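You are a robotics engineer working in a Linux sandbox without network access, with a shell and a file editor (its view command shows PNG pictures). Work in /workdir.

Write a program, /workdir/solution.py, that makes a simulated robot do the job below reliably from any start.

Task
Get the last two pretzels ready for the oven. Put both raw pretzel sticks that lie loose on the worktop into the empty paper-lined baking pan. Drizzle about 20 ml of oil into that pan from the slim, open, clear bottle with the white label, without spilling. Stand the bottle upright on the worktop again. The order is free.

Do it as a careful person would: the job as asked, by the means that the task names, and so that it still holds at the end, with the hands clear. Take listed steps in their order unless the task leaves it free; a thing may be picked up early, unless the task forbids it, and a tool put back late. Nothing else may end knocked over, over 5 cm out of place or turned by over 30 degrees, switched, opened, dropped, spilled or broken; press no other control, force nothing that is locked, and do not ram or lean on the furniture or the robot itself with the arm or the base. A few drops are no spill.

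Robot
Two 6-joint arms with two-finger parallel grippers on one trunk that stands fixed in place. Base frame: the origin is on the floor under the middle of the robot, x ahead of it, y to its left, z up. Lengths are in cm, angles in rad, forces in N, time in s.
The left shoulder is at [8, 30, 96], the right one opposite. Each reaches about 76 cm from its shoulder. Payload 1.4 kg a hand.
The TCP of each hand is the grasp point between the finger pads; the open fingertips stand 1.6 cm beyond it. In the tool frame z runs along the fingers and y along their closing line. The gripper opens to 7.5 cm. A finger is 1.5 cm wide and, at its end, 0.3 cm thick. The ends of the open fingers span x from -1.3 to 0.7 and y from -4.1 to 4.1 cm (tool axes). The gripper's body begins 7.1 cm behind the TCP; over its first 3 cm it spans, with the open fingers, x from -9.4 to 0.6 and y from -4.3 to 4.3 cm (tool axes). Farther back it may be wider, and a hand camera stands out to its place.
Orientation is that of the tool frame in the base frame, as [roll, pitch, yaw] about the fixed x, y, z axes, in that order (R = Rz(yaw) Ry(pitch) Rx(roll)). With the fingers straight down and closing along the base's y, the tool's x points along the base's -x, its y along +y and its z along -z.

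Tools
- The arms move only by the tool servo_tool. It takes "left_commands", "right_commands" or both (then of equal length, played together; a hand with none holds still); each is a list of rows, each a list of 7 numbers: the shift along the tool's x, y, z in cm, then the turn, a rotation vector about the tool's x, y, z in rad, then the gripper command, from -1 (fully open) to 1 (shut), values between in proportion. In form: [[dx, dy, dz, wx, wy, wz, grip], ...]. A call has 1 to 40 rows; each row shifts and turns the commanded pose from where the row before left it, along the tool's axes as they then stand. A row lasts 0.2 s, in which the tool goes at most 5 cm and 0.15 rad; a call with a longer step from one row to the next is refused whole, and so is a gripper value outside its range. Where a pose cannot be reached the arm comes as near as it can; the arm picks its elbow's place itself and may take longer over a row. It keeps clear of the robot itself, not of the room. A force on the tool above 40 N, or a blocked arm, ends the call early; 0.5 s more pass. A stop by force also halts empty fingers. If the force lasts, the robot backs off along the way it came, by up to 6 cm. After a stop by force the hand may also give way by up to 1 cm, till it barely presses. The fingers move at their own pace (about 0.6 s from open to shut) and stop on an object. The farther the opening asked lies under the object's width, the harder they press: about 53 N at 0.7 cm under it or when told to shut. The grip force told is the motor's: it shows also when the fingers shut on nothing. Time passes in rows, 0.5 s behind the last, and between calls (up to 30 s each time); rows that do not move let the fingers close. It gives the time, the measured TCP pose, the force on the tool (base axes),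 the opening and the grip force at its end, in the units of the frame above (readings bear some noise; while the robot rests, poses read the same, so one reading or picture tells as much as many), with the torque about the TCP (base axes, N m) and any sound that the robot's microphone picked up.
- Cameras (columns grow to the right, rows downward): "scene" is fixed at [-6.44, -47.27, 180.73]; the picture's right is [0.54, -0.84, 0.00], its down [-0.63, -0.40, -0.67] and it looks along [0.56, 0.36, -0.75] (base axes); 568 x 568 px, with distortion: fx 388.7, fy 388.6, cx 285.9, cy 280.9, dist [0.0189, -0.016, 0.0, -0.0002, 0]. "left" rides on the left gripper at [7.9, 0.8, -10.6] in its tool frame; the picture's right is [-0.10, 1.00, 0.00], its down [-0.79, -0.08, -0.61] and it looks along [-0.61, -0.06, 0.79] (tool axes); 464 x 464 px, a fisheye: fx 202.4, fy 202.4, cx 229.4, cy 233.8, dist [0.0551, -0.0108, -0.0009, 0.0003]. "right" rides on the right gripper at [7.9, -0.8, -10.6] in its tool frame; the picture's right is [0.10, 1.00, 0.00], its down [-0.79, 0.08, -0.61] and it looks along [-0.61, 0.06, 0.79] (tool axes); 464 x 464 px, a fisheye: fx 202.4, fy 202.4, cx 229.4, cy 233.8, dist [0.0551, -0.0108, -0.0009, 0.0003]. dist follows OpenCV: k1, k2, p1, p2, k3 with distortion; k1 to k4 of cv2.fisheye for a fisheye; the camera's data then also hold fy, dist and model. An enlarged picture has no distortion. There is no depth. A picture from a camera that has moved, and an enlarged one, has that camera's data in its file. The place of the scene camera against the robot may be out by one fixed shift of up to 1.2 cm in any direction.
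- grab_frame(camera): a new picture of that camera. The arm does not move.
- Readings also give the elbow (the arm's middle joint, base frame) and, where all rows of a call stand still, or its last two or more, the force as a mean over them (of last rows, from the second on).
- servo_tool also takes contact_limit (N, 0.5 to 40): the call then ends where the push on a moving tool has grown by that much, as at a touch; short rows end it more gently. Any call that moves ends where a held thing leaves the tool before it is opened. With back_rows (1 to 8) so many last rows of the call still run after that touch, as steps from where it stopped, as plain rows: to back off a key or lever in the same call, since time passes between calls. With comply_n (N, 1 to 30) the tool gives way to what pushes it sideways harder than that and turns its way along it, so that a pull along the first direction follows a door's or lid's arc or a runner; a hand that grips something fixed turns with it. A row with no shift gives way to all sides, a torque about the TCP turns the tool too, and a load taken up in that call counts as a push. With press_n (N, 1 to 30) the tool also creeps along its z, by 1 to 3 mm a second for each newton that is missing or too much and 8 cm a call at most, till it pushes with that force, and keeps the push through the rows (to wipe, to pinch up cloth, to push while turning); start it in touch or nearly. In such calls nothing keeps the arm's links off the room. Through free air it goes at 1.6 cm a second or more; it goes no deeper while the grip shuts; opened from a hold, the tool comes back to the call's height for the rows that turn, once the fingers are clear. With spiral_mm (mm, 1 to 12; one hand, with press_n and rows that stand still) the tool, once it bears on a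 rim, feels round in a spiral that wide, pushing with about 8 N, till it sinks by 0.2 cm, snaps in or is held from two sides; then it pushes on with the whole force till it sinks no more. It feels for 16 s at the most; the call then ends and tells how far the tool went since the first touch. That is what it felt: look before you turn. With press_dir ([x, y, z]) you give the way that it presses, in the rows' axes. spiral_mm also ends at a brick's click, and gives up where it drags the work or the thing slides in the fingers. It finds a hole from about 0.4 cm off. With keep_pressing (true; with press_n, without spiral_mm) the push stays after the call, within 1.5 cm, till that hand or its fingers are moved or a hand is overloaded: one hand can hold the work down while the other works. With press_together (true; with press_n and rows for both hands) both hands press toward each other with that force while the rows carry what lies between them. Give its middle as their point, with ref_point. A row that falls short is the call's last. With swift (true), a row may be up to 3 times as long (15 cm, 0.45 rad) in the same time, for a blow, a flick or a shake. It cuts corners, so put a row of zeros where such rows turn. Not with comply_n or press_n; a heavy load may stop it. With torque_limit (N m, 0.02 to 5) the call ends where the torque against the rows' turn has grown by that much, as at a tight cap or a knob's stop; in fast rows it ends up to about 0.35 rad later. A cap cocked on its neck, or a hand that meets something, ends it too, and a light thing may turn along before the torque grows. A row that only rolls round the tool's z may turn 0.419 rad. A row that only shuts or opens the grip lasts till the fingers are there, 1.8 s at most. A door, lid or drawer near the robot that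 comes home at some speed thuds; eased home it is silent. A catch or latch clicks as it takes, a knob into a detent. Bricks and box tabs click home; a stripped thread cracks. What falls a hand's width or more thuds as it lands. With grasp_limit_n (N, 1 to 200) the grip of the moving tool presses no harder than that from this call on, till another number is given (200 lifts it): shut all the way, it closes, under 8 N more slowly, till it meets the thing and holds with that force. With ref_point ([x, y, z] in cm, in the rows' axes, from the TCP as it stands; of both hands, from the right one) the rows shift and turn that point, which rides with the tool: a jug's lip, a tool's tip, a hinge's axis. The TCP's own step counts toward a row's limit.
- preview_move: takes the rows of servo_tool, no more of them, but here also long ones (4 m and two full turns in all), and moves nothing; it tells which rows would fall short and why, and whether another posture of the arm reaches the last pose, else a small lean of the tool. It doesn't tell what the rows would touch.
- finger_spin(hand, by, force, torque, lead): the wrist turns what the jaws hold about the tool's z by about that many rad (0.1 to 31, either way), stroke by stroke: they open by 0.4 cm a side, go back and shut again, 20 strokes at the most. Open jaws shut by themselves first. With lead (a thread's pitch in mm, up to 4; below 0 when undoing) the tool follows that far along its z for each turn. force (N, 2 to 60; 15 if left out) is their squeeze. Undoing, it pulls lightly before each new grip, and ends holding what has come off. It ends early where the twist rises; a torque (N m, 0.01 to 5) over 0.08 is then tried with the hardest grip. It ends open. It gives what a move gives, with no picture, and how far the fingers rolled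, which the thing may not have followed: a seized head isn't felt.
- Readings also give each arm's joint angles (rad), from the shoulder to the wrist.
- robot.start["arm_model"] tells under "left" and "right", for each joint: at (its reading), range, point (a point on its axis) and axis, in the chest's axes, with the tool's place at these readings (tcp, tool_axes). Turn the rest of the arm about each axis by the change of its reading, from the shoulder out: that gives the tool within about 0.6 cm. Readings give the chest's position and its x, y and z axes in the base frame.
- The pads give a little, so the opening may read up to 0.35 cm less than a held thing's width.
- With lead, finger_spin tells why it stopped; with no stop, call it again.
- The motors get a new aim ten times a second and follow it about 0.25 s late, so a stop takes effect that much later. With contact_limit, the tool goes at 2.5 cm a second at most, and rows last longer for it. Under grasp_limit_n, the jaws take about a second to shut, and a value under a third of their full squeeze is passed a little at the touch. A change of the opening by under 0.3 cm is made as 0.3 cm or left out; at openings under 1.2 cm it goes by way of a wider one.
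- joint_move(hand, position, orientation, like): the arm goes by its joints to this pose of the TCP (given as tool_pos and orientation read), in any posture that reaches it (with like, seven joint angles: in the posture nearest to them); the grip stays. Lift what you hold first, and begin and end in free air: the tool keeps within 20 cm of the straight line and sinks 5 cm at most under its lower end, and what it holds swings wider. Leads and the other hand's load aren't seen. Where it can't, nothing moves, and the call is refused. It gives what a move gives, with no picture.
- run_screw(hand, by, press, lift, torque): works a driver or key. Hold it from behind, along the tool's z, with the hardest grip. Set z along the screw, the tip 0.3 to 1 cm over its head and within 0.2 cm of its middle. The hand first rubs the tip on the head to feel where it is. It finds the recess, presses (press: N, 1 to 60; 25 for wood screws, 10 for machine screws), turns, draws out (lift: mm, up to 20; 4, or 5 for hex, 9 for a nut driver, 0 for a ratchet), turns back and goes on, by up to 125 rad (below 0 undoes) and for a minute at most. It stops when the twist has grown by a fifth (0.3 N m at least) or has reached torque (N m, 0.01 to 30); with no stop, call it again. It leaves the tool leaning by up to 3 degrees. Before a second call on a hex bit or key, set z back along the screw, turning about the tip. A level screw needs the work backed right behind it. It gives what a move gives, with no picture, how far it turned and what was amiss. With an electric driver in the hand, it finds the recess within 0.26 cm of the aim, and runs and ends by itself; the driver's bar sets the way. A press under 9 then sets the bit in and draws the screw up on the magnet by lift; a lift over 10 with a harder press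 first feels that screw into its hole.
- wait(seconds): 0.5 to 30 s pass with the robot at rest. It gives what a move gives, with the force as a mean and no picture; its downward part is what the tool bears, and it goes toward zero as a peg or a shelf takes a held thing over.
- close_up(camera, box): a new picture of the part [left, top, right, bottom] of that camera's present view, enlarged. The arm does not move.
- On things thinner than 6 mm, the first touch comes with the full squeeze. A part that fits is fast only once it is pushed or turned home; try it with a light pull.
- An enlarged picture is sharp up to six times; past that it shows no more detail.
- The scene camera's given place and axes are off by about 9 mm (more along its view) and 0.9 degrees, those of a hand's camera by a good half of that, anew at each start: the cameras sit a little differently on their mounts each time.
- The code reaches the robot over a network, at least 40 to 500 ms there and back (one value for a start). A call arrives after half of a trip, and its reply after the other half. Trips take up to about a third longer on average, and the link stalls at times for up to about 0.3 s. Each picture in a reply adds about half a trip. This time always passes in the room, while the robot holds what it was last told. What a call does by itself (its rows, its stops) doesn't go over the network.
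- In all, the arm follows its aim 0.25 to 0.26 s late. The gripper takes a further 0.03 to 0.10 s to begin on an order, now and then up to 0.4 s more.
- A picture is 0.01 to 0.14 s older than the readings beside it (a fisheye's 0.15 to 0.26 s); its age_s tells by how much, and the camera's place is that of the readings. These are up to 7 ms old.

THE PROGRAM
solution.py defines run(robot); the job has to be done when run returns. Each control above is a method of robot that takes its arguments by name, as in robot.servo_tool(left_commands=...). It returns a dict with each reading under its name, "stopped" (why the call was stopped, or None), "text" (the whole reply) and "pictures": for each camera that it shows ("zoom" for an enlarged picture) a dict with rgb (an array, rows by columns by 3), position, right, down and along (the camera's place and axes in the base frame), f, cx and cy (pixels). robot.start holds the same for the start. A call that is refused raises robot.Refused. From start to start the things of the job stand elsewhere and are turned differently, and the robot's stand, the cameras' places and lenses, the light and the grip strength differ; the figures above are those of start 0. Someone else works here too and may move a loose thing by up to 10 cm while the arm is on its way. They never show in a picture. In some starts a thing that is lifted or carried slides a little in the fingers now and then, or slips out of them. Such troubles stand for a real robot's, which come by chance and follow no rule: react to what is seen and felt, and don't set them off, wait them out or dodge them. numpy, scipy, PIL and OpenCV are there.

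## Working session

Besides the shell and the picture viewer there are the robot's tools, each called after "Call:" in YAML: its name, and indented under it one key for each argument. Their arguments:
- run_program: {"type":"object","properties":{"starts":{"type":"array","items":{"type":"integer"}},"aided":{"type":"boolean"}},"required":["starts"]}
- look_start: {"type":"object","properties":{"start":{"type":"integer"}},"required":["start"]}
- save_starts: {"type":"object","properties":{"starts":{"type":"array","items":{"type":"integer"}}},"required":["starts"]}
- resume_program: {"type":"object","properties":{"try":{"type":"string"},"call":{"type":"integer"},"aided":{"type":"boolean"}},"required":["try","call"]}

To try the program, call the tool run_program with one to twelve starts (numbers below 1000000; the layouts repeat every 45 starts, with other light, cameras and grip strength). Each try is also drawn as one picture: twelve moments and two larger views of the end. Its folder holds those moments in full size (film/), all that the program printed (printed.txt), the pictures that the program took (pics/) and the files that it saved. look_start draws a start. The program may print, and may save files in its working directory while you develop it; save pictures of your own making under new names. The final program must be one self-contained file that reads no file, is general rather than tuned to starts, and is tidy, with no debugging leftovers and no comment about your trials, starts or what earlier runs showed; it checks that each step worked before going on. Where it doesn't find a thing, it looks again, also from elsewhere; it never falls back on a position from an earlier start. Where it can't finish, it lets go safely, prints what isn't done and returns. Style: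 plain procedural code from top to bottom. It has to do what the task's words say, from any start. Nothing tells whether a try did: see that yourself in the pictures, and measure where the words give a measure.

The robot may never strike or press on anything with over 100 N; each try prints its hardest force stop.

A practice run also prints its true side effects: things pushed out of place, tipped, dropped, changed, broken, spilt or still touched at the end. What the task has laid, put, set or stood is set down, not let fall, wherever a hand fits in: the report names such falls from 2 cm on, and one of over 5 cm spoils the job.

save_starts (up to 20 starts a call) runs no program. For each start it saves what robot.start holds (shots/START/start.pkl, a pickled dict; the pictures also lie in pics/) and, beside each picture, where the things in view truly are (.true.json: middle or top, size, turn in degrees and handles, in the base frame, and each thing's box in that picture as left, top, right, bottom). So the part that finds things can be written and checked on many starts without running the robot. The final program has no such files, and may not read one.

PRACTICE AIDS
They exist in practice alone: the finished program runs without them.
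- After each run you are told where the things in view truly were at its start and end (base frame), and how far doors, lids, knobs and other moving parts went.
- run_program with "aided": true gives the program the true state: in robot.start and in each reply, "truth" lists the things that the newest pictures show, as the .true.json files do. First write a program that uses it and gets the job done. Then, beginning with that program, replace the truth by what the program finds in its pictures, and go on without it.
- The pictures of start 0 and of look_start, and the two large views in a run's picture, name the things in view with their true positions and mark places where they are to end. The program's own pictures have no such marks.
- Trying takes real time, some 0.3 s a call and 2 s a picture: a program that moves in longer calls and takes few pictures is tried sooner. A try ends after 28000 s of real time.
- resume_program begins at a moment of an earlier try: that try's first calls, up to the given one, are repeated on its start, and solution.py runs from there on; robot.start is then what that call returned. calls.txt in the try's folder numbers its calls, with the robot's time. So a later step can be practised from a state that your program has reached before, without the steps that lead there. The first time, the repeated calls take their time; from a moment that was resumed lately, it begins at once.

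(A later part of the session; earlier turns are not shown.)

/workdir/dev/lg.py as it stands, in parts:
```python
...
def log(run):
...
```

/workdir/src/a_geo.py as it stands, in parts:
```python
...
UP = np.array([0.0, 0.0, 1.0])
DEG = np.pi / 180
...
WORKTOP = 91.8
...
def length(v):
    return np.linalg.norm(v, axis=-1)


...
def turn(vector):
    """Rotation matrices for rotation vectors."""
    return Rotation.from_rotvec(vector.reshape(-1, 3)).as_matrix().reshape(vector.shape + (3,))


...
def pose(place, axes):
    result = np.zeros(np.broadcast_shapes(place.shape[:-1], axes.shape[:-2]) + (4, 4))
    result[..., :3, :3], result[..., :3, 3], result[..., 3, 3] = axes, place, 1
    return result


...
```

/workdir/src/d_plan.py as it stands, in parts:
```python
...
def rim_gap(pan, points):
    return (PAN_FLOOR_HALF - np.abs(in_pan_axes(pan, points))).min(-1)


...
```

View /tmp/m.png

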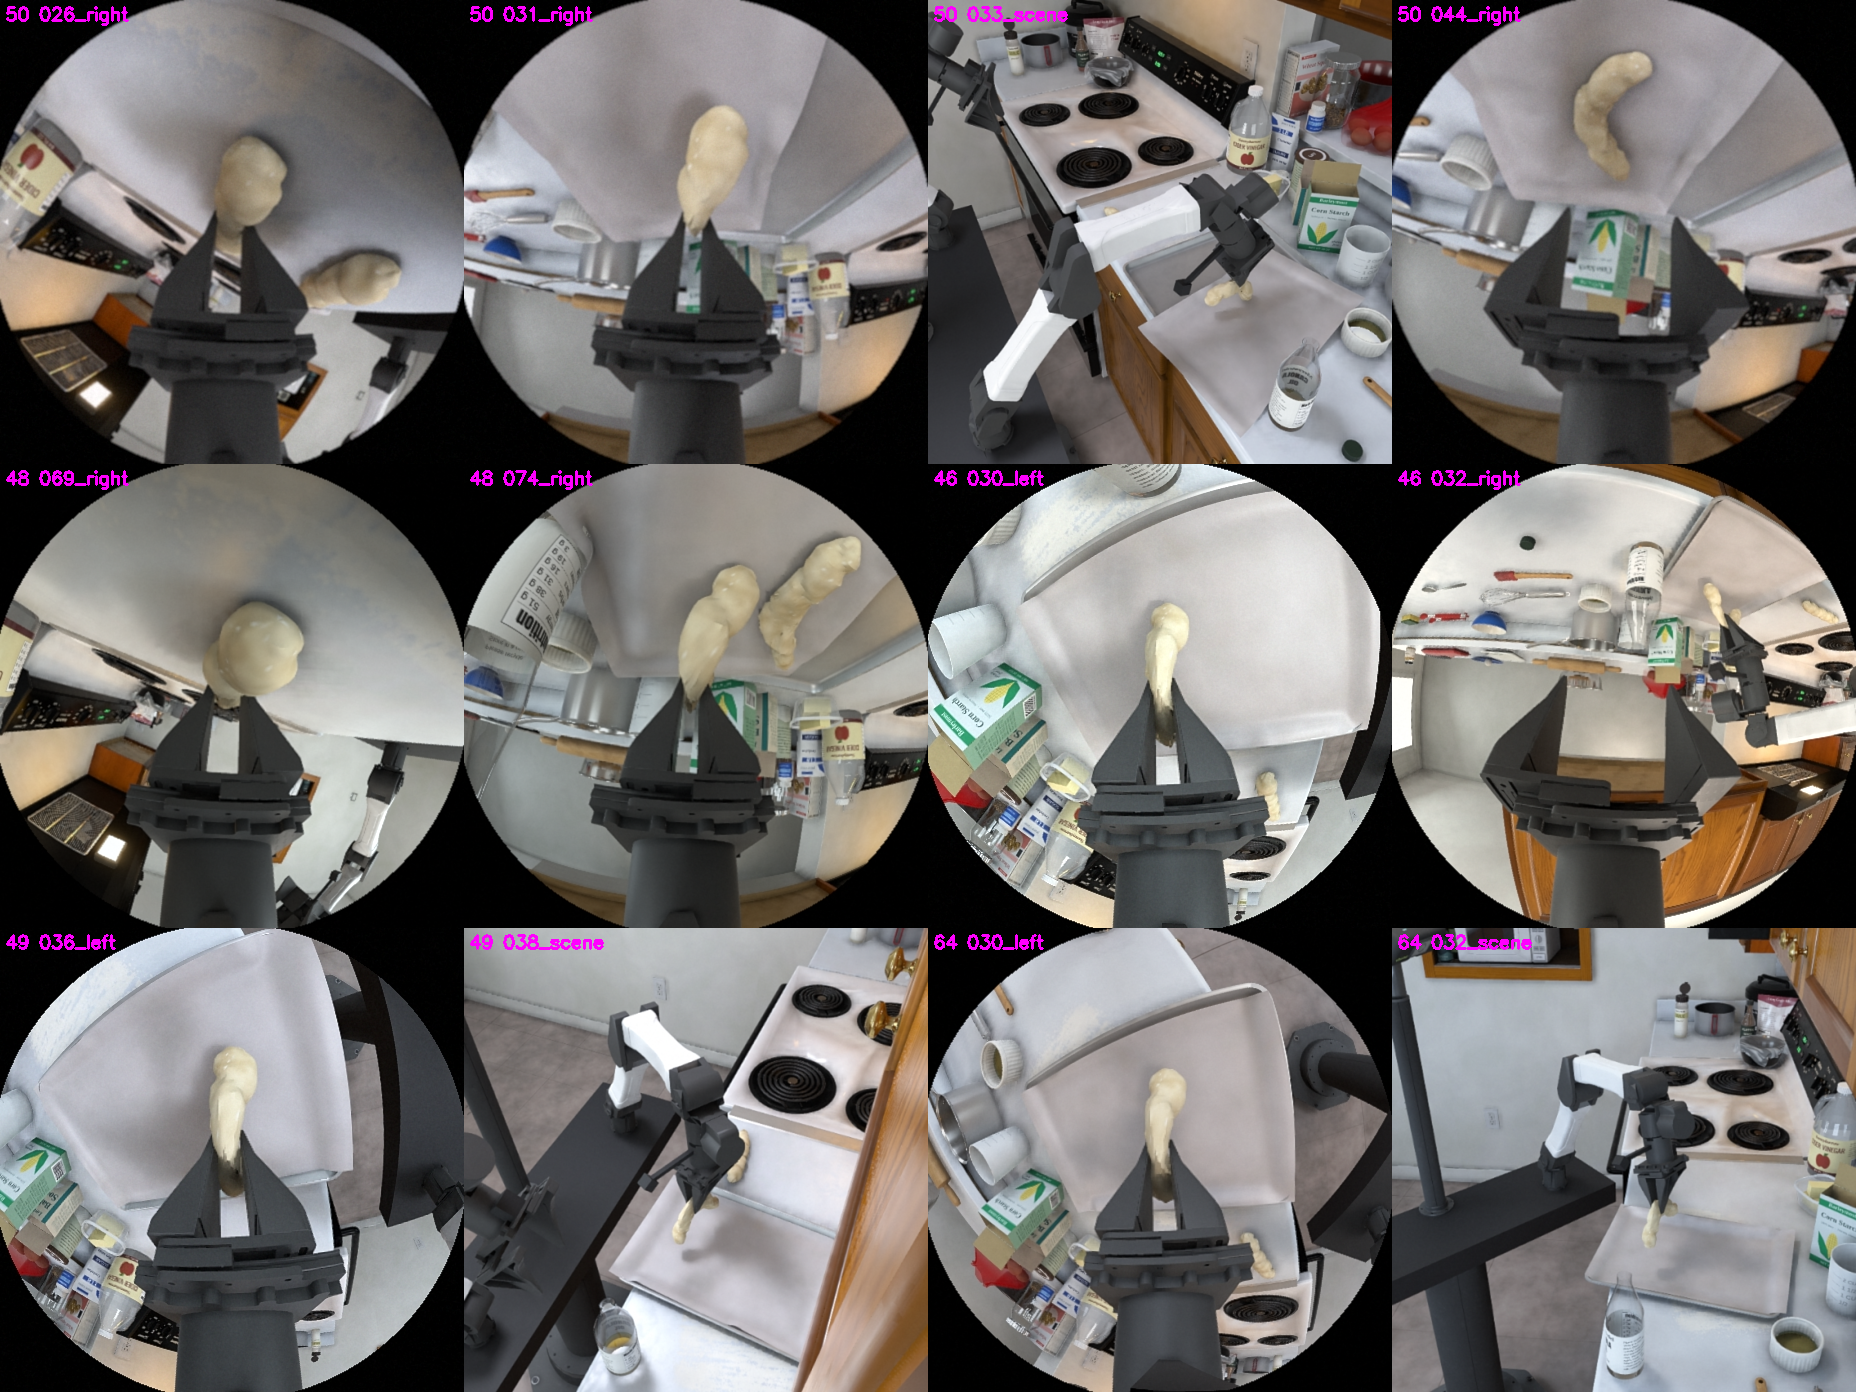

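```bash
cd /workdir && cat > dev/mv.py <<'E'
from lg import *
for run in sorted(d.split('/')[-2] for d in glob.glob('/workdir/runs/%s/log.pkl'%sys.argv[1])):
    last={}; out=[]; stage=''
    for e in log(run):
        if e['f']=='order' and e['r'].get('truth'):
            stage='/'.join(b for b in e['by'] if b not in('look',))[-28:]
            seen={}
            for t in e['r']['truth']:
                if 'centre' not in t: continue
                n=t['name']; c=np.array(t['centre'])
                if n=='pretzel stick':
                    if c[2]>93.15 and rim_gap(P,c)>-3 or c[2]>94: continue
                    old=last.setdefault(n,[]); 
                    if not old or min(length(c-o) for o in old)>1.5:
                        old.append(c)
                        if len(old)>2: out.append('%.0fs stick new %s'%(e['t'],c))
                    continue
                if n=='baking pan': P=pose(c*[1,1,0]+WORKTOP*UP,turn(UP*(t['yaw']+90)*DEG))
                if n in last and length((c-last[n])[:2])>(0.9 if n!='oil bottle' else 1.5) and (n!='oil bottle' or c[2]<102.6): out.append('%.0fs %s %s %s'%(e['t'],n[:6],(c-last[n])[:2],stage))
                if n!='oil bottle' or (c[2]<102.6 and t.get('tilt',0)<8): last[n]=c
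        if e['f']=='start':
            t=[t for t in e['r'].get('truth',[]) if t['name']=='baking pan'][0]; P=pose(np.array(t['centre'])*[1,1,0]+WORKTOP*UP,turn(UP*(t['yaw']+90)*DEG))
    print(run,*[o for o in out if 'oil bo' not in o or 'gauge' not in o and 'over_pan' not in o],sep='\n    ')
E
python3 dev/mv.py '011_*'
```

```text
011_start45
    21s butter [1.8 0.7] ine_up/travel/persist/follow
    21s butter [1.1 0.8] ine_up/travel/persist/follow
    21s butter [-2.9 -1.5] ay_sticks/move_stick/line_up
    21s butter [1.8 0.7] ay_sticks/move_stick/line_up
    21s butter [1.1 0.8] ay_sticks/move_stick/line_up
    23s butter [-2.9 -1.5] line_up/glide/persist/follow
    23s butter [1.8 0.7] line_up/glide/persist/follow
    23s butter [1.1 0.8] line_up/glide/persist/follow
    23s butter [-2.9 -1.5] ay_sticks/move_stick/line_up
    23s butter [1.8 0.7] ay_sticks/move_stick/line_up
    23s butter [1.1 0.8] ay_sticks/move_stick/line_up
    25s butter [-2.9 -1.5] k_stick/glide/persist/follow
    25s butter [1.8 0.7] k_stick/glide/persist/follow
    25s butter [1.1 0.8] k_stick/glide/persist/follow
    26s butter [-2.9 -1.5] worktop/glide/persist/follow
    26s butter [1.8 0.7] worktop/glide/persist/follow
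    26s butter [1.1 0.8] worktop/glide/persist/follow
    29s butter [-2.9 -1.5] el_worktop/touch_down/follow
    29s butter [1.8 0.7] el_worktop/touch_down/follow
    29s butter [1.1 0.8] el_worktop/touch_down/follow
    30s butter [-2.9 -1.5] k_stick/glide/persist/follow
    30s butter [1.8 0.7] k_stick/glide/persist/follow
    30s butter [1.1 0.8] k_stick/glide/persist/follow
    31s butter [-2.9 -1.5] worktop/glide/persist/follow
    31s butter [1.8 0.7] worktop/glide/persist/follow
    31s butter [1.1 0.8] worktop/glide/persist/follow
    34s butter [-2.9 -1.5] el_worktop/touch_down/follow
    34s butter [1.8 0.7] el_worktop/touch_down/follow
    34s butter [1.1 0.8] el_worktop/touch_down/follow
    37s butter [-2.9 -1.5] move_stick/pick_stick/follow
    37s butter [1.8 0.7] move_stick/pick_stick/follow
    37s butter [1.1 0.8] move_stick/pick_stick/follow
    37s butter [-2.9 -1.5] sticks/move_stick/pick_stick
    37s butter [1.8 0.7] sticks/move_stick/pick_stick
    37s butter [1.1 0.8] sticks/move_stick/pick_stick
    40s butter [-2.9 -1.5] e_stick/glide/persist/follow
    40s butter [1.8 0.7] e_stick/glide/persist/follow
    40s butter [1.1 0.8] e_stick/glide/persist/follow
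    41s butter [-2.9 -1.5] e_stick/glide/persist/follow
    41s butter [1.8 0.7] e_stick/glide/persist/follow
    41s butter [1.1 0.8] e_stick/glide/persist/follow
    43s butter [-2.9 -1.5] _stick/travel/persist/follow
    43s butter [1.8 0.7] _stick/travel/persist/follow
    43s butter [1.1 0.8] _stick/travel/persist/follow
    48s butter [-2.9 -1.5] _stick/travel/persist/follow
    51s parchm [1.3 1.9] ut_down/glide/persist/follow
    54s parchm [0.  1.3] /put_down/set_opening/follow
    71s butter [1.8 0.7] ine_up/travel/persist/follow
    71s butter [1.1 0.8] ine_up/travel/persist/follow
    71s butter [-2.9 -1.5] ay_sticks/move_stick/line_up
    71s butter [1.8 0.7] ay_sticks/move_stick/line_up
    71s butter [1.1 0.8] ay_sticks/move_stick/line_up
    72s butter [-2.9 -1.5] ine_up/travel/persist/follow
    72s butter [1.8 0.7] ine_up/travel/persist/follow
    72s butter [1.1 0.8] ine_up/travel/persist/follow
    72s butter [-2.9 -1.5] ay_sticks/move_stick/line_up
    72s butter [1.8 0.7] ay_sticks/move_stick/line_up
    72s butter [1.1 0.8] ay_sticks/move_stick/line_up
    74s butter [-2.9 -1.5] line_up/glide/persist/follow
    74s butter [1.8 0.7] line_up/glide/persist/follow
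    74s butter [1.1 0.8] line_up/glide/persist/follow
    74s butter [-2.9 -1.5] ay_sticks/move_stick/line_up
    74s butter [1.8 0.7] ay_sticks/move_stick/line_up
    74s butter [1.1 0.8] ay_sticks/move_stick/line_up
    76s butter [-2.9 -1.5] k_stick/glide/persist/follow
    76s butter [1.8 0.7] k_stick/glide/persist/follow
    76s butter [1.1 0.8] k_stick/glide/persist/follow
    77s butter [-2.9 -1.5] worktop/glide/persist/follow
    77s butter [1.8 0.7] worktop/glide/persist/follow
    77s butter [1.1 0.8] worktop/glide/persist/follow
    80s butter [-2.9 -1.5] el_worktop/touch_down/follow
    80s butter [1.8 0.7] el_worktop/touch_down/follow
    80s butter [1.1 0.8] el_worktop/touch_down/follow
    81s butter [-2.9 -1.5] k_stick/glide/persist/follow
    81s butter [1.8 0.7] k_stick/glide/persist/follow
    81s butter [1.1 0.8] k_stick/glide/persist/follow
    82s butter [-2.9 -1.5] worktop/glide/persist/follow
    82s butter [1.8 0.7] worktop/glide/persist/follow
    82s butter [1.1 0.8] worktop/glide/persist/follow
    85s butter [-2.9 -1.5] el_worktop/touch_down/follow
    85s butter [1.8 0.7] el_worktop/touch_down/follow
    85s butter [1.1 0.8] el_worktop/touch_down/follow
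    88s butter [-2.9 -1.5] move_stick/pick_stick/follow
    88s butter [1.8 0.7] move_stick/pick_stick/follow
    88s butter [1.1 0.8] move_stick/pick_stick/follow
    88s butter [-2.9 -1.5] sticks/move_stick/pick_stick
    88s butter [1.8 0.7] sticks/move_stick/pick_stick
    88s butter [1.1 0.8] sticks/move_stick/pick_stick
    90s butter [-2.9 -1.5] e_stick/glide/persist/follow
    90s butter [1.8 0.7] e_stick/glide/persist/follow
    90s butter [1.1 0.8] e_stick/glide/persist/follow
    94s parchm [ 0.1 -1. ] _stick/travel/persist/follow
    94s butter [-2.9 -1.5] _stick/travel/persist/follow
    94s butter [1.8 0.7] _stick/travel/persist/follow
    94s butter [1.1 0.8] _stick/travel/persist/follow
    98s parchm [-2.  -3.1] _stick/travel/persist/follow
    98s butter [-2.9 -1.5] _stick/travel/persist/follow
    100s butter [1.8 0.7] _stick/travel/persist/follow
    100s butter [-1.8 -0.7] ticks/move_stick/carry_stick
    100s butter [1.8 0.7] ticks/move_stick/carry_stick
    100s butter [-1.8 -0.7] ticks/move_stick/carry_stick
    100s butter [1.8 0.7] ticks/move_stick/carry_stick
    100s butter [-1.8 -0.7] ticks/move_stick/carry_stick
    100s butter [1.8 0.7] ticks/move_stick/carry_stick
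    103s butter [-1.8 -0.7] ut_down/glide/persist/follow
    103s butter [1.8 0.7] ut_down/glide/persist/follow
    105s butter [-1.8 -0.7] ut_down/glide/persist/follow
    105s butter [1.8 0.7] ut_down/glide/persist/follow
    106s butter [-1.8 -0.7] /put_down/set_opening/follow
    106s butter [1.8 0.7] /put_down/set_opening/follow
    107s butter [-1.8 -0.7] ut_down/glide/persist/follow
    107s butter [1.8 0.7] ut_down/glide/persist/follow
    109s butter [-1.8 -0.7] ut_down/glide/persist/follow
    109s butter [1.8 0.7] ut_down/glide/persist/follow
    109s butter [-1.8 -0.7] run/lay_sticks/move_stick
    109s butter [1.8 0.7] run/lay_sticks/move_stick
011_start46
    24s butter [1.8 0.7] ine_up/travel/persist/follow
    24s butter [1.1 0.8] ine_up/travel/persist/follow
    24s butter [-2.9 -1.5] ay_sticks/move_stick/line_up
    24s butter [1.8 0.7] ay_sticks/move_stick/line_up
    24s butter [1.1 0.8] ay_sticks/move_stick/line_up
    26s butter [-2.9 -1.5] line_up/glide/persist/follow
    26s butter [1.8 0.7] line_up/glide/persist/follow
    26s butter [1.1 0.8] line_up/glide/persist/follow
    26s butter [-2.9 -1.5] ay_sticks/move_stick/line_up
    26s butter [1.8 0.7] ay_sticks/move_stick/line_up
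    26s butter [1.1 0.8] ay_sticks/move_stick/line_up
    27s butter [-2.9 -1.5] k_stick/glide/persist/follow
    27s butter [1.8 0.7] k_stick/glide/persist/follow
    27s butter [1.1 0.8] k_stick/glide/persist/follow
    28s butter [-2.9 -1.5] worktop/glide/persist/follow
    28s butter [1.8 0.7] worktop/glide/persist/follow
    28s butter [1.1 0.8] worktop/glide/persist/follow
    32s butter [-2.9 -1.5] el_worktop/touch_down/follow
    32s butter [1.8 0.7] el_worktop/touch_down/follow
    32s butter [1.1 0.8] el_worktop/touch_down/follow
    33s butter [-2.9 -1.5] k_stick/glide/persist/follow
    33s butter [1.8 0.7] k_stick/glide/persist/follow
    33s butter [1.1 0.8] k_stick/glide/persist/follow
    34s butter [-2.9 -1.5] worktop/glide/persist/follow
    34s butter [1.8 0.7] worktop/glide/persist/follow
    34s butter [1.1 0.8] worktop/glide/persist/follow
    37s butter [-2.9 -1.5] el_worktop/touch_down/follow
    37s butter [1.8 0.7] el_worktop/touch_down/follow
    37s butter [1.1 0.8] el_worktop/touch_down/follow
    39s butter [-2.9 -1.5] move_stick/pick_stick/follow
    39s butter [1.8 0.7] move_stick/pick_stick/follow
    39s butter [1.1 0.8] move_stick/pick_stick/follow
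    39s butter [-2.9 -1.5] sticks/move_stick/pick_stick
    39s butter [1.8 0.7] sticks/move_stick/pick_stick
    39s butter [1.1 0.8] sticks/move_stick/pick_stick
    42s butter [-2.9 -1.5] e_stick/glide/persist/follow
    42s butter [1.8 0.7] e_stick/glide/persist/follow
    42s butter [1.1 0.8] e_stick/glide/persist/follow
    45s butter [-2.9 -1.5] _stick/travel/persist/follow
    45s butter [1.8 0.7] _stick/travel/persist/follow
    45s butter [1.1 0.8] _stick/travel/persist/follow
    47s butter [-2.9 -1.5] _stick/travel/persist/follow
    47s butter [1.8 0.7] _stick/travel/persist/follow
    47s butter [-1.8 -0.7] ticks/move_stick/carry_stick
    47s butter [1.8 0.7] ticks/move_stick/carry_stick
    47s butter [-1.8 -0.7] ticks/move_stick/carry_stick
    47s butter [1.8 0.7] ticks/move_stick/carry_stick
    47s butter [-1.8 -0.7] ticks/move_stick/carry_stick
    47s butter [1.8 0.7] ticks/move_stick/carry_stick
    50s parchm [ 0.2 -2.2] ut_down/glide/persist/follow
    50s butter [-1.8 -0.7] ut_down/glide/persist/follow
    50s butter [1.8 0.7] ut_down/glide/persist/follow
    52s butter [-1.8 -0.7] ut_down/glide/persist/follow
    52s butter [1.8 0.7] ut_down/glide/persist/follow
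    53s butter [-1.8 -0.7] /put_down/set_opening/follow
    53s butter [1.8 0.7] /put_down/set_opening/follow
    54s butter [-1.8 -0.7] ut_down/glide/persist/follow
    54s butter [1.8 0.7] ut_down/glide/persist/follow
    56s butter [-1.8 -0.7] ut_down/glide/persist/follow
    56s butter [1.8 0.7] ut_down/glide/persist/follow
    56s butter [-1.8 -0.7] run/lay_sticks/move_stick
    56s butter [1.8 0.7] run/lay_sticks/move_stick
    73s butter [-1.8 -0.7] ine_up/travel/persist/follow
    73s butter [1.8 0.7] ine_up/travel/persist/follow
    73s butter [1.1 0.8] ine_up/travel/persist/follow
    73s butter [-2.9 -1.5] ay_sticks/move_stick/line_up
    73s butter [1.8 0.7] ay_sticks/move_stick/line_up
    73s butter [1.1 0.8] ay_sticks/move_stick/line_up
    75s butter [-2.9 -1.5] line_up/glide/persist/follow
    75s butter [1.8 0.7] line_up/glide/persist/follow
    75s butter [1.1 0.8] line_up/glide/persist/follow
    75s butter [-2.9 -1.5] ay_sticks/move_stick/line_up
    75s butter [1.8 0.7] ay_sticks/move_stick/line_up
    75s butter [1.1 0.8] ay_sticks/move_stick/line_up
    76s butter [-2.9 -1.5] k_stick/glide/persist/follow
    76s butter [1.8 0.7] k_stick/glide/persist/follow
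    76s butter [1.1 0.8] k_stick/glide/persist/follow
    77s butter [-2.9 -1.5] worktop/glide/persist/follow
    77s butter [1.8 0.7] worktop/glide/persist/follow
    77s butter [1.1 0.8] worktop/glide/persist/follow
    81s butter [-2.9 -1.5] el_worktop/touch_down/follow
    81s butter [1.8 0.7] el_worktop/touch_down/follow
    81s butter [1.1 0.8] el_worktop/touch_down/follow
    82s butter [-2.9 -1.5] k_stick/glide/persist/follow
    82s butter [1.8 0.7] k_stick/glide/persist/follow
    82s butter [1.1 0.8] k_stick/glide/persist/follow
    83s butter [-2.9 -1.5] worktop/glide/persist/follow
    83s butter [1.8 0.7] worktop/glide/persist/follow
    83s butter [1.1 0.8] worktop/glide/persist/follow
    86s butter [-2.9 -1.5] el_worktop/touch_down/follow
    86s butter [1.8 0.7] el_worktop/touch_down/follow
    86s butter [1.1 0.8] el_worktop/touch_down/follow
    88s butter [-2.9 -1.5] move_stick/pick_stick/follow
    88s butter [1.8 0.7] move_stick/pick_stick/follow
    88s butter [1.1 0.8] move_stick/pick_stick/follow
    88s butter [-2.9 -1.5] sticks/move_stick/pick_stick
    88s butter [1.8 0.7] sticks/move_stick/pick_stick
    88s butter [1.1 0.8] sticks/move_stick/pick_stick
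    91s butter [-2.9 -1.5] e_stick/glide/persist/follow
    91s butter [1.8 0.7] e_stick/glide/persist/follow
    91s butter [1.1 0.8] e_stick/glide/persist/follow
    186s oil bo [7.6 8.8] n/tilt_bottle/persist/follow
    190s oil bo [7.2 9. ] /drizzle/pour_portion/follow
    200s oil bo [7.5 9.1] /drizzle/pour_portion/follow
    210s oil bo [7.3 8.8] /drizzle/pour_portion/follow
011_start48
    21s butter [1.8 0.7] ine_up/travel/persist/follow
    21s butter [1.1 0.8] ine_up/travel/persist/follow
    21s butter [-2.9 -1.5] ay_sticks/move_stick/line_up
    21s butter [1.8 0.7] ay_sticks/move_stick/line_up
    21s butter [1.1 0.8] ay_sticks/move_stick/line_up
    23s butter [-2.9 -1.5] ine_up/travel/persist/follow
    23s butter [1.8 0.7] ine_up/travel/persist/follow
    23s butter [1.1 0.8] ine_up/travel/persist/follow
    23s butter [-2.9 -1.5] ay_sticks/move_stick/line_up
    23s butter [1.8 0.7] ay_sticks/move_stick/line_up
    23s butter [1.1 0.8] ay_sticks/move_stick/line_up
    24s butter [-2.9 -1.5] line_up/glide/persist/follow
    24s butter [1.8 0.7] line_up/glide/persist/follow
    24s butter [1.1 0.8] line_up/glide/persist/follow
    24s butter [-2.9 -1.5] ay_sticks/move_stick/line_up
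    24s butter [1.8 0.7] ay_sticks/move_stick/line_up
    24s butter [1.1 0.8] ay_sticks/move_stick/line_up
    25s butter [-2.9 -1.5] k_stick/glide/persist/follow
    25s butter [1.8 0.7] k_stick/glide/persist/follow
    25s butter [1.1 0.8] k_stick/glide/persist/follow
    26s butter [-2.9 -1.5] worktop/glide/persist/follow
    26s butter [1.8 0.7] worktop/glide/persist/follow
    26s butter [1.1 0.8] worktop/glide/persist/follow
    30s butter [-2.9 -1.5] el_worktop/touch_down/follow
    30s butter [1.8 0.7] el_worktop/touch_down/follow
    30s butter [1.1 0.8] el_worktop/touch_down/follow
    30s butter [-2.9 -1.5] k_stick/glide/persist/follow
    30s butter [1.8 0.7] k_stick/glide/persist/follow
    30s butter [1.1 0.8] k_stick/glide/persist/follow
    32s butter [-2.9 -1.5] worktop/glide/persist/follow
    32s butter [1.8 0.7] worktop/glide/persist/follow
    32s butter [1.1 0.8] worktop/glide/persist/follow
    34s butter [-2.9 -1.5] el_worktop/touch_down/follow
    34s butter [1.8 0.7] el_worktop/touch_down/follow
    34s butter [1.1 0.8] el_worktop/touch_down/follow
    38s butter [-2.9 -1.5] move_stick/pick_stick/follow
    38s butter [1.8 0.7] move_stick/pick_stick/follow
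    38s butter [1.1 0.8] move_stick/pick_stick/follow
    38s butter [-2.9 -1.5] sticks/move_stick/pick_stick
    38s butter [1.8 0.7] sticks/move_stick/pick_stick
    38s butter [1.1 0.8] sticks/move_stick/pick_stick
    40s butter [-2.9 -1.5] e_stick/glide/persist/follow
    40s butter [1.8 0.7] e_stick/glide/persist/follow
    40s butter [1.1 0.8] e_stick/glide/persist/follow
    44s parchm [ 1.6 -6.4] _stick/travel/persist/follow
    44s butter [-2.9 -1.5] _stick/travel/persist/follow
    44s butter [1.8 0.7] _stick/travel/persist/follow
    44s butter [1.1 0.8] _stick/travel/persist/follow
    46s butter [-2.9 -1.5] _stick/travel/persist/follow
    46s butter [1.8 0.7] _stick/travel/persist/follow
    46s butter [1.1 0.8] _stick/travel/persist/follow
    46s butter [-2.9 -1.5] ticks/move_stick/carry_stick
    46s butter [1.8 0.7] ticks/move_stick/carry_stick
< truncated lines 278-932 >
...0.8] e_stick/glide/persist/follow
    103s butter [-2.9 -1.5] _stick/travel/persist/follow
    103s butter [1.8 0.7] _stick/travel/persist/follow
    103s butter [-1.8 -0.7] ticks/move_stick/carry_stick
    103s butter [1.8 0.7] ticks/move_stick/carry_stick
    103s butter [-1.8 -0.7] ticks/move_stick/carry_stick
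    103s butter [1.8 0.7] ticks/move_stick/carry_stick
    103s butter [-1.8 -0.7] ticks/move_stick/carry_stick
    103s butter [1.8 0.7] ticks/move_stick/carry_stick
    107s butter [-1.8 -0.7] ut_down/glide/persist/follow
    107s butter [1.8 0.7] ut_down/glide/persist/follow
    109s butter [-1.8 -0.7] ut_down/glide/persist/follow
    109s butter [1.8 0.7] ut_down/glide/persist/follow
    111s butter [-1.8 -0.7] /put_down/set_opening/follow
    111s butter [1.8 0.7] /put_down/set_opening/follow
    112s butter [-1.8 -0.7] ut_down/glide/persist/follow
    112s butter [1.8 0.7] ut_down/glide/persist/follow
    114s butter [-1.8 -0.7] ut_down/glide/persist/follow
    114s butter [1.8 0.7] ut_down/glide/persist/follow
    114s butter [-1.8 -0.7] run/lay_sticks/move_stick
    114s butter [1.8 0.7] run/lay_sticks/move_stick
011_start54
    19s butter [1.8 0.7] ine_up/travel/persist/follow
    19s butter [1.1 0.8] ine_up/travel/persist/follow
    19s butter [-2.9 -1.5] ay_sticks/move_stick/line_up
    19s butter [1.8 0.7] ay_sticks/move_stick/line_up
    19s butter [1.1 0.8] ay_sticks/move_stick/line_up
    21s butter [-2.9 -1.5] line_up/glide/persist/follow
    21s butter [1.8 0.7] line_up/glide/persist/follow
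    21s butter [1.1 0.8] line_up/glide/persist/follow
    21s butter [-2.9 -1.5] ay_sticks/move_stick/line_up
    21s butter [1.8 0.7] ay_sticks/move_stick/line_up
    21s butter [1.1 0.8] ay_sticks/move_stick/line_up
    22s butter [-2.9 -1.5] k_stick/glide/persist/follow
    22s butter [1.8 0.7] k_stick/glide/persist/follow
    22s butter [1.1 0.8] k_stick/glide/persist/follow
    23s butter [-2.9 -1.5] worktop/glide/persist/follow
    23s butter [1.8 0.7] worktop/glide/persist/follow
    23s butter [1.1 0.8] worktop/glide/persist/follow
    27s butter [-2.9 -1.5] el_worktop/touch_down/follow
    27s butter [1.8 0.7] el_worktop/touch_down/follow
    27s butter [1.1 0.8] el_worktop/touch_down/follow
    28s butter [-2.9 -1.5] k_stick/glide/persist/follow
    28s butter [1.8 0.7] k_stick/glide/persist/follow
    28s butter [1.1 0.8] k_stick/glide/persist/follow
    29s butter [-2.9 -1.5] worktop/glide/persist/follow
    29s butter [1.8 0.7] worktop/glide/persist/follow
    29s butter [1.1 0.8] worktop/glide/persist/follow
    31s butter [-2.9 -1.5] el_worktop/touch_down/follow
    31s butter [1.8 0.7] el_worktop/touch_down/follow
    31s butter [1.1 0.8] el_worktop/touch_down/follow
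    34s butter [-2.9 -1.5] move_stick/pick_stick/follow
    34s butter [1.8 0.7] move_stick/pick_stick/follow
    34s butter [1.1 0.8] move_stick/pick_stick/follow
    34s butter [-2.9 -1.5] sticks/move_stick/pick_stick
    34s butter [1.8 0.7] sticks/move_stick/pick_stick
    34s butter [1.1 0.8] sticks/move_stick/pick_stick
    37s butter [-2.9 -1.5] e_stick/glide/persist/follow
    37s butter [1.8 0.7] e_stick/glide/persist/follow
    37s butter [1.1 0.8] e_stick/glide/persist/follow
    38s butter [-2.9 -1.5] _stick/travel/persist/follow
    38s butter [1.8 0.7] _stick/travel/persist/follow
    38s butter [1.1 0.8] _stick/travel/persist/follow
    42s butter [-2.9 -1.5] _stick/travel/persist/follow
    42s butter [1.8 0.7] _stick/travel/persist/follow
    42s butter [-1.8 -0.7] ticks/move_stick/carry_stick
    42s butter [1.8 0.7] ticks/move_stick/carry_stick
    42s butter [-1.8 -0.7] ticks/move_stick/carry_stick
    42s butter [1.8 0.7] ticks/move_stick/carry_stick
    42s butter [-1.8 -0.7] ticks/move_stick/carry_stick
    42s butter [1.8 0.7] ticks/move_stick/carry_stick
    45s parchm [-2.3  0.8] ut_down/glide/persist/follow
    45s butter [-1.8 -0.7] ut_down/glide/persist/follow
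    64s butter [1.8 0.7] ine_up/travel/persist/follow
    64s butter [1.1 0.8] ine_up/travel/persist/follow
    64s butter [-2.9 -1.5] ay_sticks/move_stick/line_up
    64s butter [1.8 0.7] ay_sticks/move_stick/line_up
    64s butter [1.1 0.8] ay_sticks/move_stick/line_up
    65s butter [-2.9 -1.5] line_up/glide/persist/follow
    65s butter [1.8 0.7] line_up/glide/persist/follow
    65s butter [1.1 0.8] line_up/glide/persist/follow
    65s butter [-2.9 -1.5] ay_sticks/move_stick/line_up
    65s butter [1.8 0.7] ay_sticks/move_stick/line_up
    65s butter [1.1 0.8] ay_sticks/move_stick/line_up
    67s butter [-2.9 -1.5] k_stick/glide/persist/follow
    67s butter [1.8 0.7] k_stick/glide/persist/follow
    67s butter [1.1 0.8] k_stick/glide/persist/follow
    68s butter [-2.9 -1.5] worktop/glide/persist/follow
    68s butter [1.8 0.7] worktop/glide/persist/follow
    68s butter [1.1 0.8] worktop/glide/persist/follow
    71s butter [-2.9 -1.5] el_worktop/touch_down/follow
    71s butter [1.8 0.7] el_worktop/touch_down/follow
    71s butter [1.1 0.8] el_worktop/touch_down/follow
    72s butter [-2.9 -1.5] k_stick/glide/persist/follow
    72s butter [1.8 0.7] k_stick/glide/persist/follow
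    72s butter [1.1 0.8] k_stick/glide/persist/follow
    73s butter [-2.9 -1.5] worktop/glide/persist/follow
    73s butter [1.8 0.7] worktop/glide/persist/follow
    73s butter [1.1 0.8] worktop/glide/persist/follow
    76s butter [-2.9 -1.5] el_worktop/touch_down/follow
    76s butter [1.8 0.7] el_worktop/touch_down/follow
    76s butter [1.1 0.8] el_worktop/touch_down/follow
    78s butter [-2.9 -1.5] move_stick/pick_stick/follow
    78s butter [1.8 0.7] move_stick/pick_stick/follow
    78s butter [1.1 0.8] move_stick/pick_stick/follow
    78s butter [-2.9 -1.5] sticks/move_stick/pick_stick
    78s butter [1.8 0.7] sticks/move_stick/pick_stick
    78s butter [1.1 0.8] sticks/move_stick/pick_stick
    81s butter [-2.9 -1.5] e_stick/glide/persist/follow
    81s butter [1.8 0.7] e_stick/glide/persist/follow
    81s butter [1.1 0.8] e_stick/glide/persist/follow
    86s butter [-2.9 -1.5] _stick/travel/persist/follow
    86s butter [1.8 0.7] _stick/travel/persist/follow
    86s butter [1.1 0.8] _stick/travel/persist/follow
    86s butter [-2.9 -1.5] _stick/travel/persist/follow
    86s butter [1.8 0.7] _stick/travel/persist/follow
    86s butter [1.1 0.8] _stick/travel/persist/follow
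    86s butter [-2.9 -1.5] ticks/move_stick/carry_stick
    86s butter [1.8 0.7] ticks/move_stick/carry_stick
    86s butter [1.1 0.8] ticks/move_stick/carry_stick
    86s butter [-2.9 -1.5] ticks/move_stick/carry_stick
    86s butter [1.8 0.7] ticks/move_stick/carry_stick
    86s butter [1.1 0.8] ticks/move_stick/carry_stick
    86s butter [-2.9 -1.5] ticks/move_stick/carry_stick
    86s butter [1.8 0.7] ticks/move_stick/carry_stick
    86s butter [1.1 0.8] ticks/move_stick/carry_stick
    89s butter [-2.9 -1.5] ut_down/glide/persist/follow
    89s butter [1.8 0.7] ut_down/glide/persist/follow
    89s butter [1.1 0.8] ut_down/glide/persist/follow
    91s butter [-2.9 -1.5] ut_down/glide/persist/follow
    91s butter [1.8 0.7] ut_down/glide/persist/follow
    91s butter [1.1 0.8] ut_down/glide/persist/follow
    92s butter [-2.9 -1.5] /put_down/set_opening/follow
    92s butter [1.8 0.7] /put_down/set_opening/follow
    92s butter [1.1 0.8] /put_down/set_opening/follow
    93s butter [-2.9 -1.5] ut_down/glide/persist/follow
    93s butter [1.8 0.7] ut_down/glide/persist/follow
    93s butter [1.1 0.8] ut_down/glide/persist/follow
    95s butter [-2.9 -1.5] ut_down/glide/persist/follow
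    95s butter [1.8 0.7] ut_down/glide/persist/follow
    95s butter [1.1 0.8] ut_down/glide/persist/follow
    95s butter [-2.9 -1.5] run/lay_sticks/move_stick
    95s butter [1.8 0.7] run/lay_sticks/move_stick
    95s butter [1.1 0.8] run/lay_sticks/move_stick
    139s oil bo [-2.  20.3] e/tilt_bottle/persist/follow
    143s oil bo [-2.4 20. ] e/tilt_bottle/persist/follow
    148s oil bo [-1.9 20.2] n/tilt_bottle/persist/follow
    153s oil bo [-2.4 20.1] /drizzle/pour_portion/follow
    158s oil bo [-1.9 20.2] n/tilt_bottle/persist/follow
    164s oil bo [-2.4 20.1] /drizzle/pour_portion/follow
    169s oil bo [-2.1 20.2] n/tilt_bottle/persist/follow
    180s oil bo [-2.  20.2] n/tilt_bottle/persist/follow
    185s oil bo [-2.4 20.2] /drizzle/pour_portion/follow
    191s oil bo [-2.  20.1] n/tilt_bottle/persist/follow
    196s oil bo [-2.4 20.1] /drizzle/pour_portion/follow
011_start64
    24s butter [0.7 1.8] ine_up/travel/persist/follow
    24s butter [0.2 1.3] ine_up/travel/persist/follow
    24s butter [-0.9 -3.1] ay_sticks/move_stick/line_up
    24s butter [0.7 1.8] ay_sticks/move_stick/line_up
    24s butter [0.2 1.3] ay_sticks/move_stick/line_up
    26s butter [-0.9 -3.1] ine_up/travel/persist/follow
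    26s butter [0.7 1.8] ine_up/travel/persist/follow
    26s butter [0.2 1.3] ine_up/travel/persist/follow
    26s butter [-0.9 -3.1] ay_sticks/move_stick/line_up
    26s butter [0.7 1.8] ay_sticks/move_stick/line_up
    26s butter [0.2 1.3] ay_sticks/move_stick/line_up
    27s butter [-0.9 -3.1] line_up/glide/persist/follow
    27s butter [0.7 1.8] line_up/glide/persist/follow
    27s butter [0.2 1.3] line_up/glide/persist/follow
    27s butter [-0.9 -3.1] ay_sticks/move_stick/line_up
    27s butter [0.7 1.8] ay_sticks/move_stick/line_up
    27s butter [0.2 1.3] ay_sticks/move_stick/line_up
    28s butter [-0.9 -3.1] k_stick/glide/persist/follow
    28s butter [0.7 1.8] k_stick/glide/persist/follow
    28s butter [0.2 1.3] k_stick/glide/persist/follow
    29s butter [-0.9 -3.1] worktop/glide/persist/follow
    29s butter [0.7 1.8] worktop/glide/persist/follow
    29s butter [0.2 1.3] worktop/glide/persist/follow
    33s butter [-0.9 -3.1] el_worktop/touch_down/follow
    33s butter [0.7 1.8] el_worktop/touch_down/follow
    33s butter [0.2 1.3] el_worktop/touch_down/follow
    33s butter [-0.9 -3.1] k_stick/glide/persist/follow
    33s butter [0.7 1.8] k_stick/glide/persist/follow
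    33s butter [0.2 1.3] k_stick/glide/persist/follow
    35s butter [-0.9 -3.1] worktop/glide/persist/follow
    35s butter [0.7 1.8] worktop/glide/persist/follow
    35s butter [0.2 1.3] worktop/glide/persist/follow
    37s butter [-0.9 -3.1] el_worktop/touch_down/follow
    37s butter [0.7 1.8] el_worktop/touch_down/follow
    37s butter [0.2 1.3] el_worktop/touch_down/follow
    40s butter [-0.9 -3.1] move_stick/pick_stick/follow
    40s butter [0.7 1.8] move_stick/pick_stick/follow
    40s butter [0.2 1.3] move_stick/pick_stick/follow
    40s butter [-0.9 -3.1] sticks/move_stick/pick_stick
    40s butter [0.7 1.8] sticks/move_stick/pick_stick
    40s butter [0.2 1.3] sticks/move_stick/pick_stick
    42s butter [-0.9 -3.1] e_stick/glide/persist/follow
    42s butter [0.7 1.8] e_stick/glide/persist/follow
    42s butter [0.2 1.3] e_stick/glide/persist/follow
    46s butter [-0.9 -3.1] _stick/travel/persist/follow
    51s parchm [ 0.6 -1.7] ut_down/glide/persist/follow
    57s parchm [1.5 0.7] ut_down/glide/persist/follow
    75s butter [0.7 1.8] ine_up/travel/persist/follow
    75s butter [0.2 1.3] ine_up/travel/persist/follow
    75s butter [-0.9 -3.1] ay_sticks/move_stick/line_up
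    75s butter [0.7 1.8] ay_sticks/move_stick/line_up
    75s butter [0.2 1.3] ay_sticks/move_stick/line_up
    77s butter [-0.9 -3.1] ine_up/travel/persist/follow
    77s butter [0.7 1.8] ine_up/travel/persist/follow
    77s butter [0.2 1.3] ine_up/travel/persist/follow
    77s butter [-0.9 -3.1] ay_sticks/move_stick/line_up
    77s butter [0.7 1.8] ay_sticks/move_stick/line_up
    77s butter [0.2 1.3] ay_sticks/move_stick/line_up
    78s butter [-0.9 -3.1] line_up/glide/persist/follow
    78s butter [0.7 1.8] line_up/glide/persist/follow
    78s butter [0.2 1.3] line_up/glide/persist/follow
    78s butter [-0.9 -3.1] ay_sticks/move_stick/line_up
    78s butter [0.7 1.8] ay_sticks/move_stick/line_up
    78s butter [0.2 1.3] ay_sticks/move_stick/line_up
    79s butter [-0.9 -3.1] k_stick/glide/persist/follow
    79s butter [0.7 1.8] k_stick/glide/persist/follow
    79s butter [0.2 1.3] k_stick/glide/persist/follow
    80s butter [-0.9 -3.1] worktop/glide/persist/follow
    80s butter [0.7 1.8] worktop/glide/persist/follow
    80s butter [0.2 1.3] worktop/glide/persist/follow
    83s butter [-0.9 -3.1] el_worktop/touch_down/follow
    83s butter [0.7 1.8] el_worktop/touch_down/follow
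    83s butter [0.2 1.3] el_worktop/touch_down/follow
    84s butter [-0.9 -3.1] k_stick/glide/persist/follow
    84s butter [0.7 1.8] k_stick/glide/persist/follow
    84s butter [0.2 1.3] k_stick/glide/persist/follow
    86s butter [-0.9 -3.1] worktop/glide/persist/follow
    86s butter [0.7 1.8] worktop/glide/persist/follow
    86s butter [0.2 1.3] worktop/glide/persist/follow
    88s butter [-0.9 -3.1] el_worktop/touch_down/follow
    88s butter [0.7 1.8] el_worktop/touch_down/follow
    88s butter [0.2 1.3] el_worktop/touch_down/follow
    90s butter [-0.9 -3.1] move_stick/pick_stick/follow
    90s butter [0.7 1.8] move_stick/pick_stick/follow
    90s butter [0.2 1.3] move_stick/pick_stick/follow
    90s butter [-0.9 -3.1] sticks/move_stick/pick_stick
    90s butter [0.7 1.8] sticks/move_stick/pick_stick
    93s butter [-0.7 -1.8] e_stick/glide/persist/follow
    93s butter [0.7 1.8] e_stick/glide/persist/follow
    97s butter [-0.7 -1.8] _stick/travel/persist/follow
    97s butter [0.7 1.8] _stick/travel/persist/follow
    97s butter [-0.7 -1.8] ticks/move_stick/carry_stick
    97s butter [0.7 1.8] ticks/move_stick/carry_stick
    97s butter [-0.7 -1.8] ticks/move_stick/carry_stick
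    97s butter [0.7 1.8] ticks/move_stick/carry_stick
    97s butter [-0.7 -1.8] ticks/move_stick/carry_stick
    97s butter [0.7 1.8] ticks/move_stick/carry_stick
    100s parchm [ 0.8 -2.1] ut_down/glide/persist/follow
    100s butter [-0.7 -1.8] ut_down/glide/persist/follow
    100s butter [0.7 1.8] ut_down/glide/persist/follow
    101s butter [-0.7 -1.8] ut_down/glide/persist/follow
    101s butter [0.7 1.8] ut_down/glide/persist/follow
    102s butter [-0.7 -1.8] /put_down/set_opening/follow
    102s butter [0.7 1.8] /put_down/set_opening/follow
    103s butter [-0.7 -1.8] ut_down/glide/persist/follow
    103s butter [0.7 1.8] ut_down/glide/persist/follow
    105s butter [-0.7 -1.8] ut_down/glide/persist/follow
    105s butter [0.7 1.8] ut_down/glide/persist/follow
    105s butter [-0.7 -1.8] run/lay_sticks/move_stick
    105s butter [0.7 1.8] run/lay_sticks/move_stick
    228s oil bo [-17.8  11.6] e/tilt_bottle/persist/follow
    234s oil bo [-17.8  11.7] n/tilt_bottle/persist/follow
    239s oil bo [-18.2  12.4] /drizzle/pour_portion/follow
    251s oil bo [-18.   11.9] n/tilt_bottle/persist/follow
    256s oil bo [-18.3  12.5] /drizzle/pour_portion/follow
    266s oil bo [-18.1  11.7] e/tilt_bottle/persist/follow
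    285s oil bo [-18.3  12.8] e/tilt_bottle/persist/follow
    323s oil bo [-33.2  24.2] n/tilt_bottle/persist/follow
```

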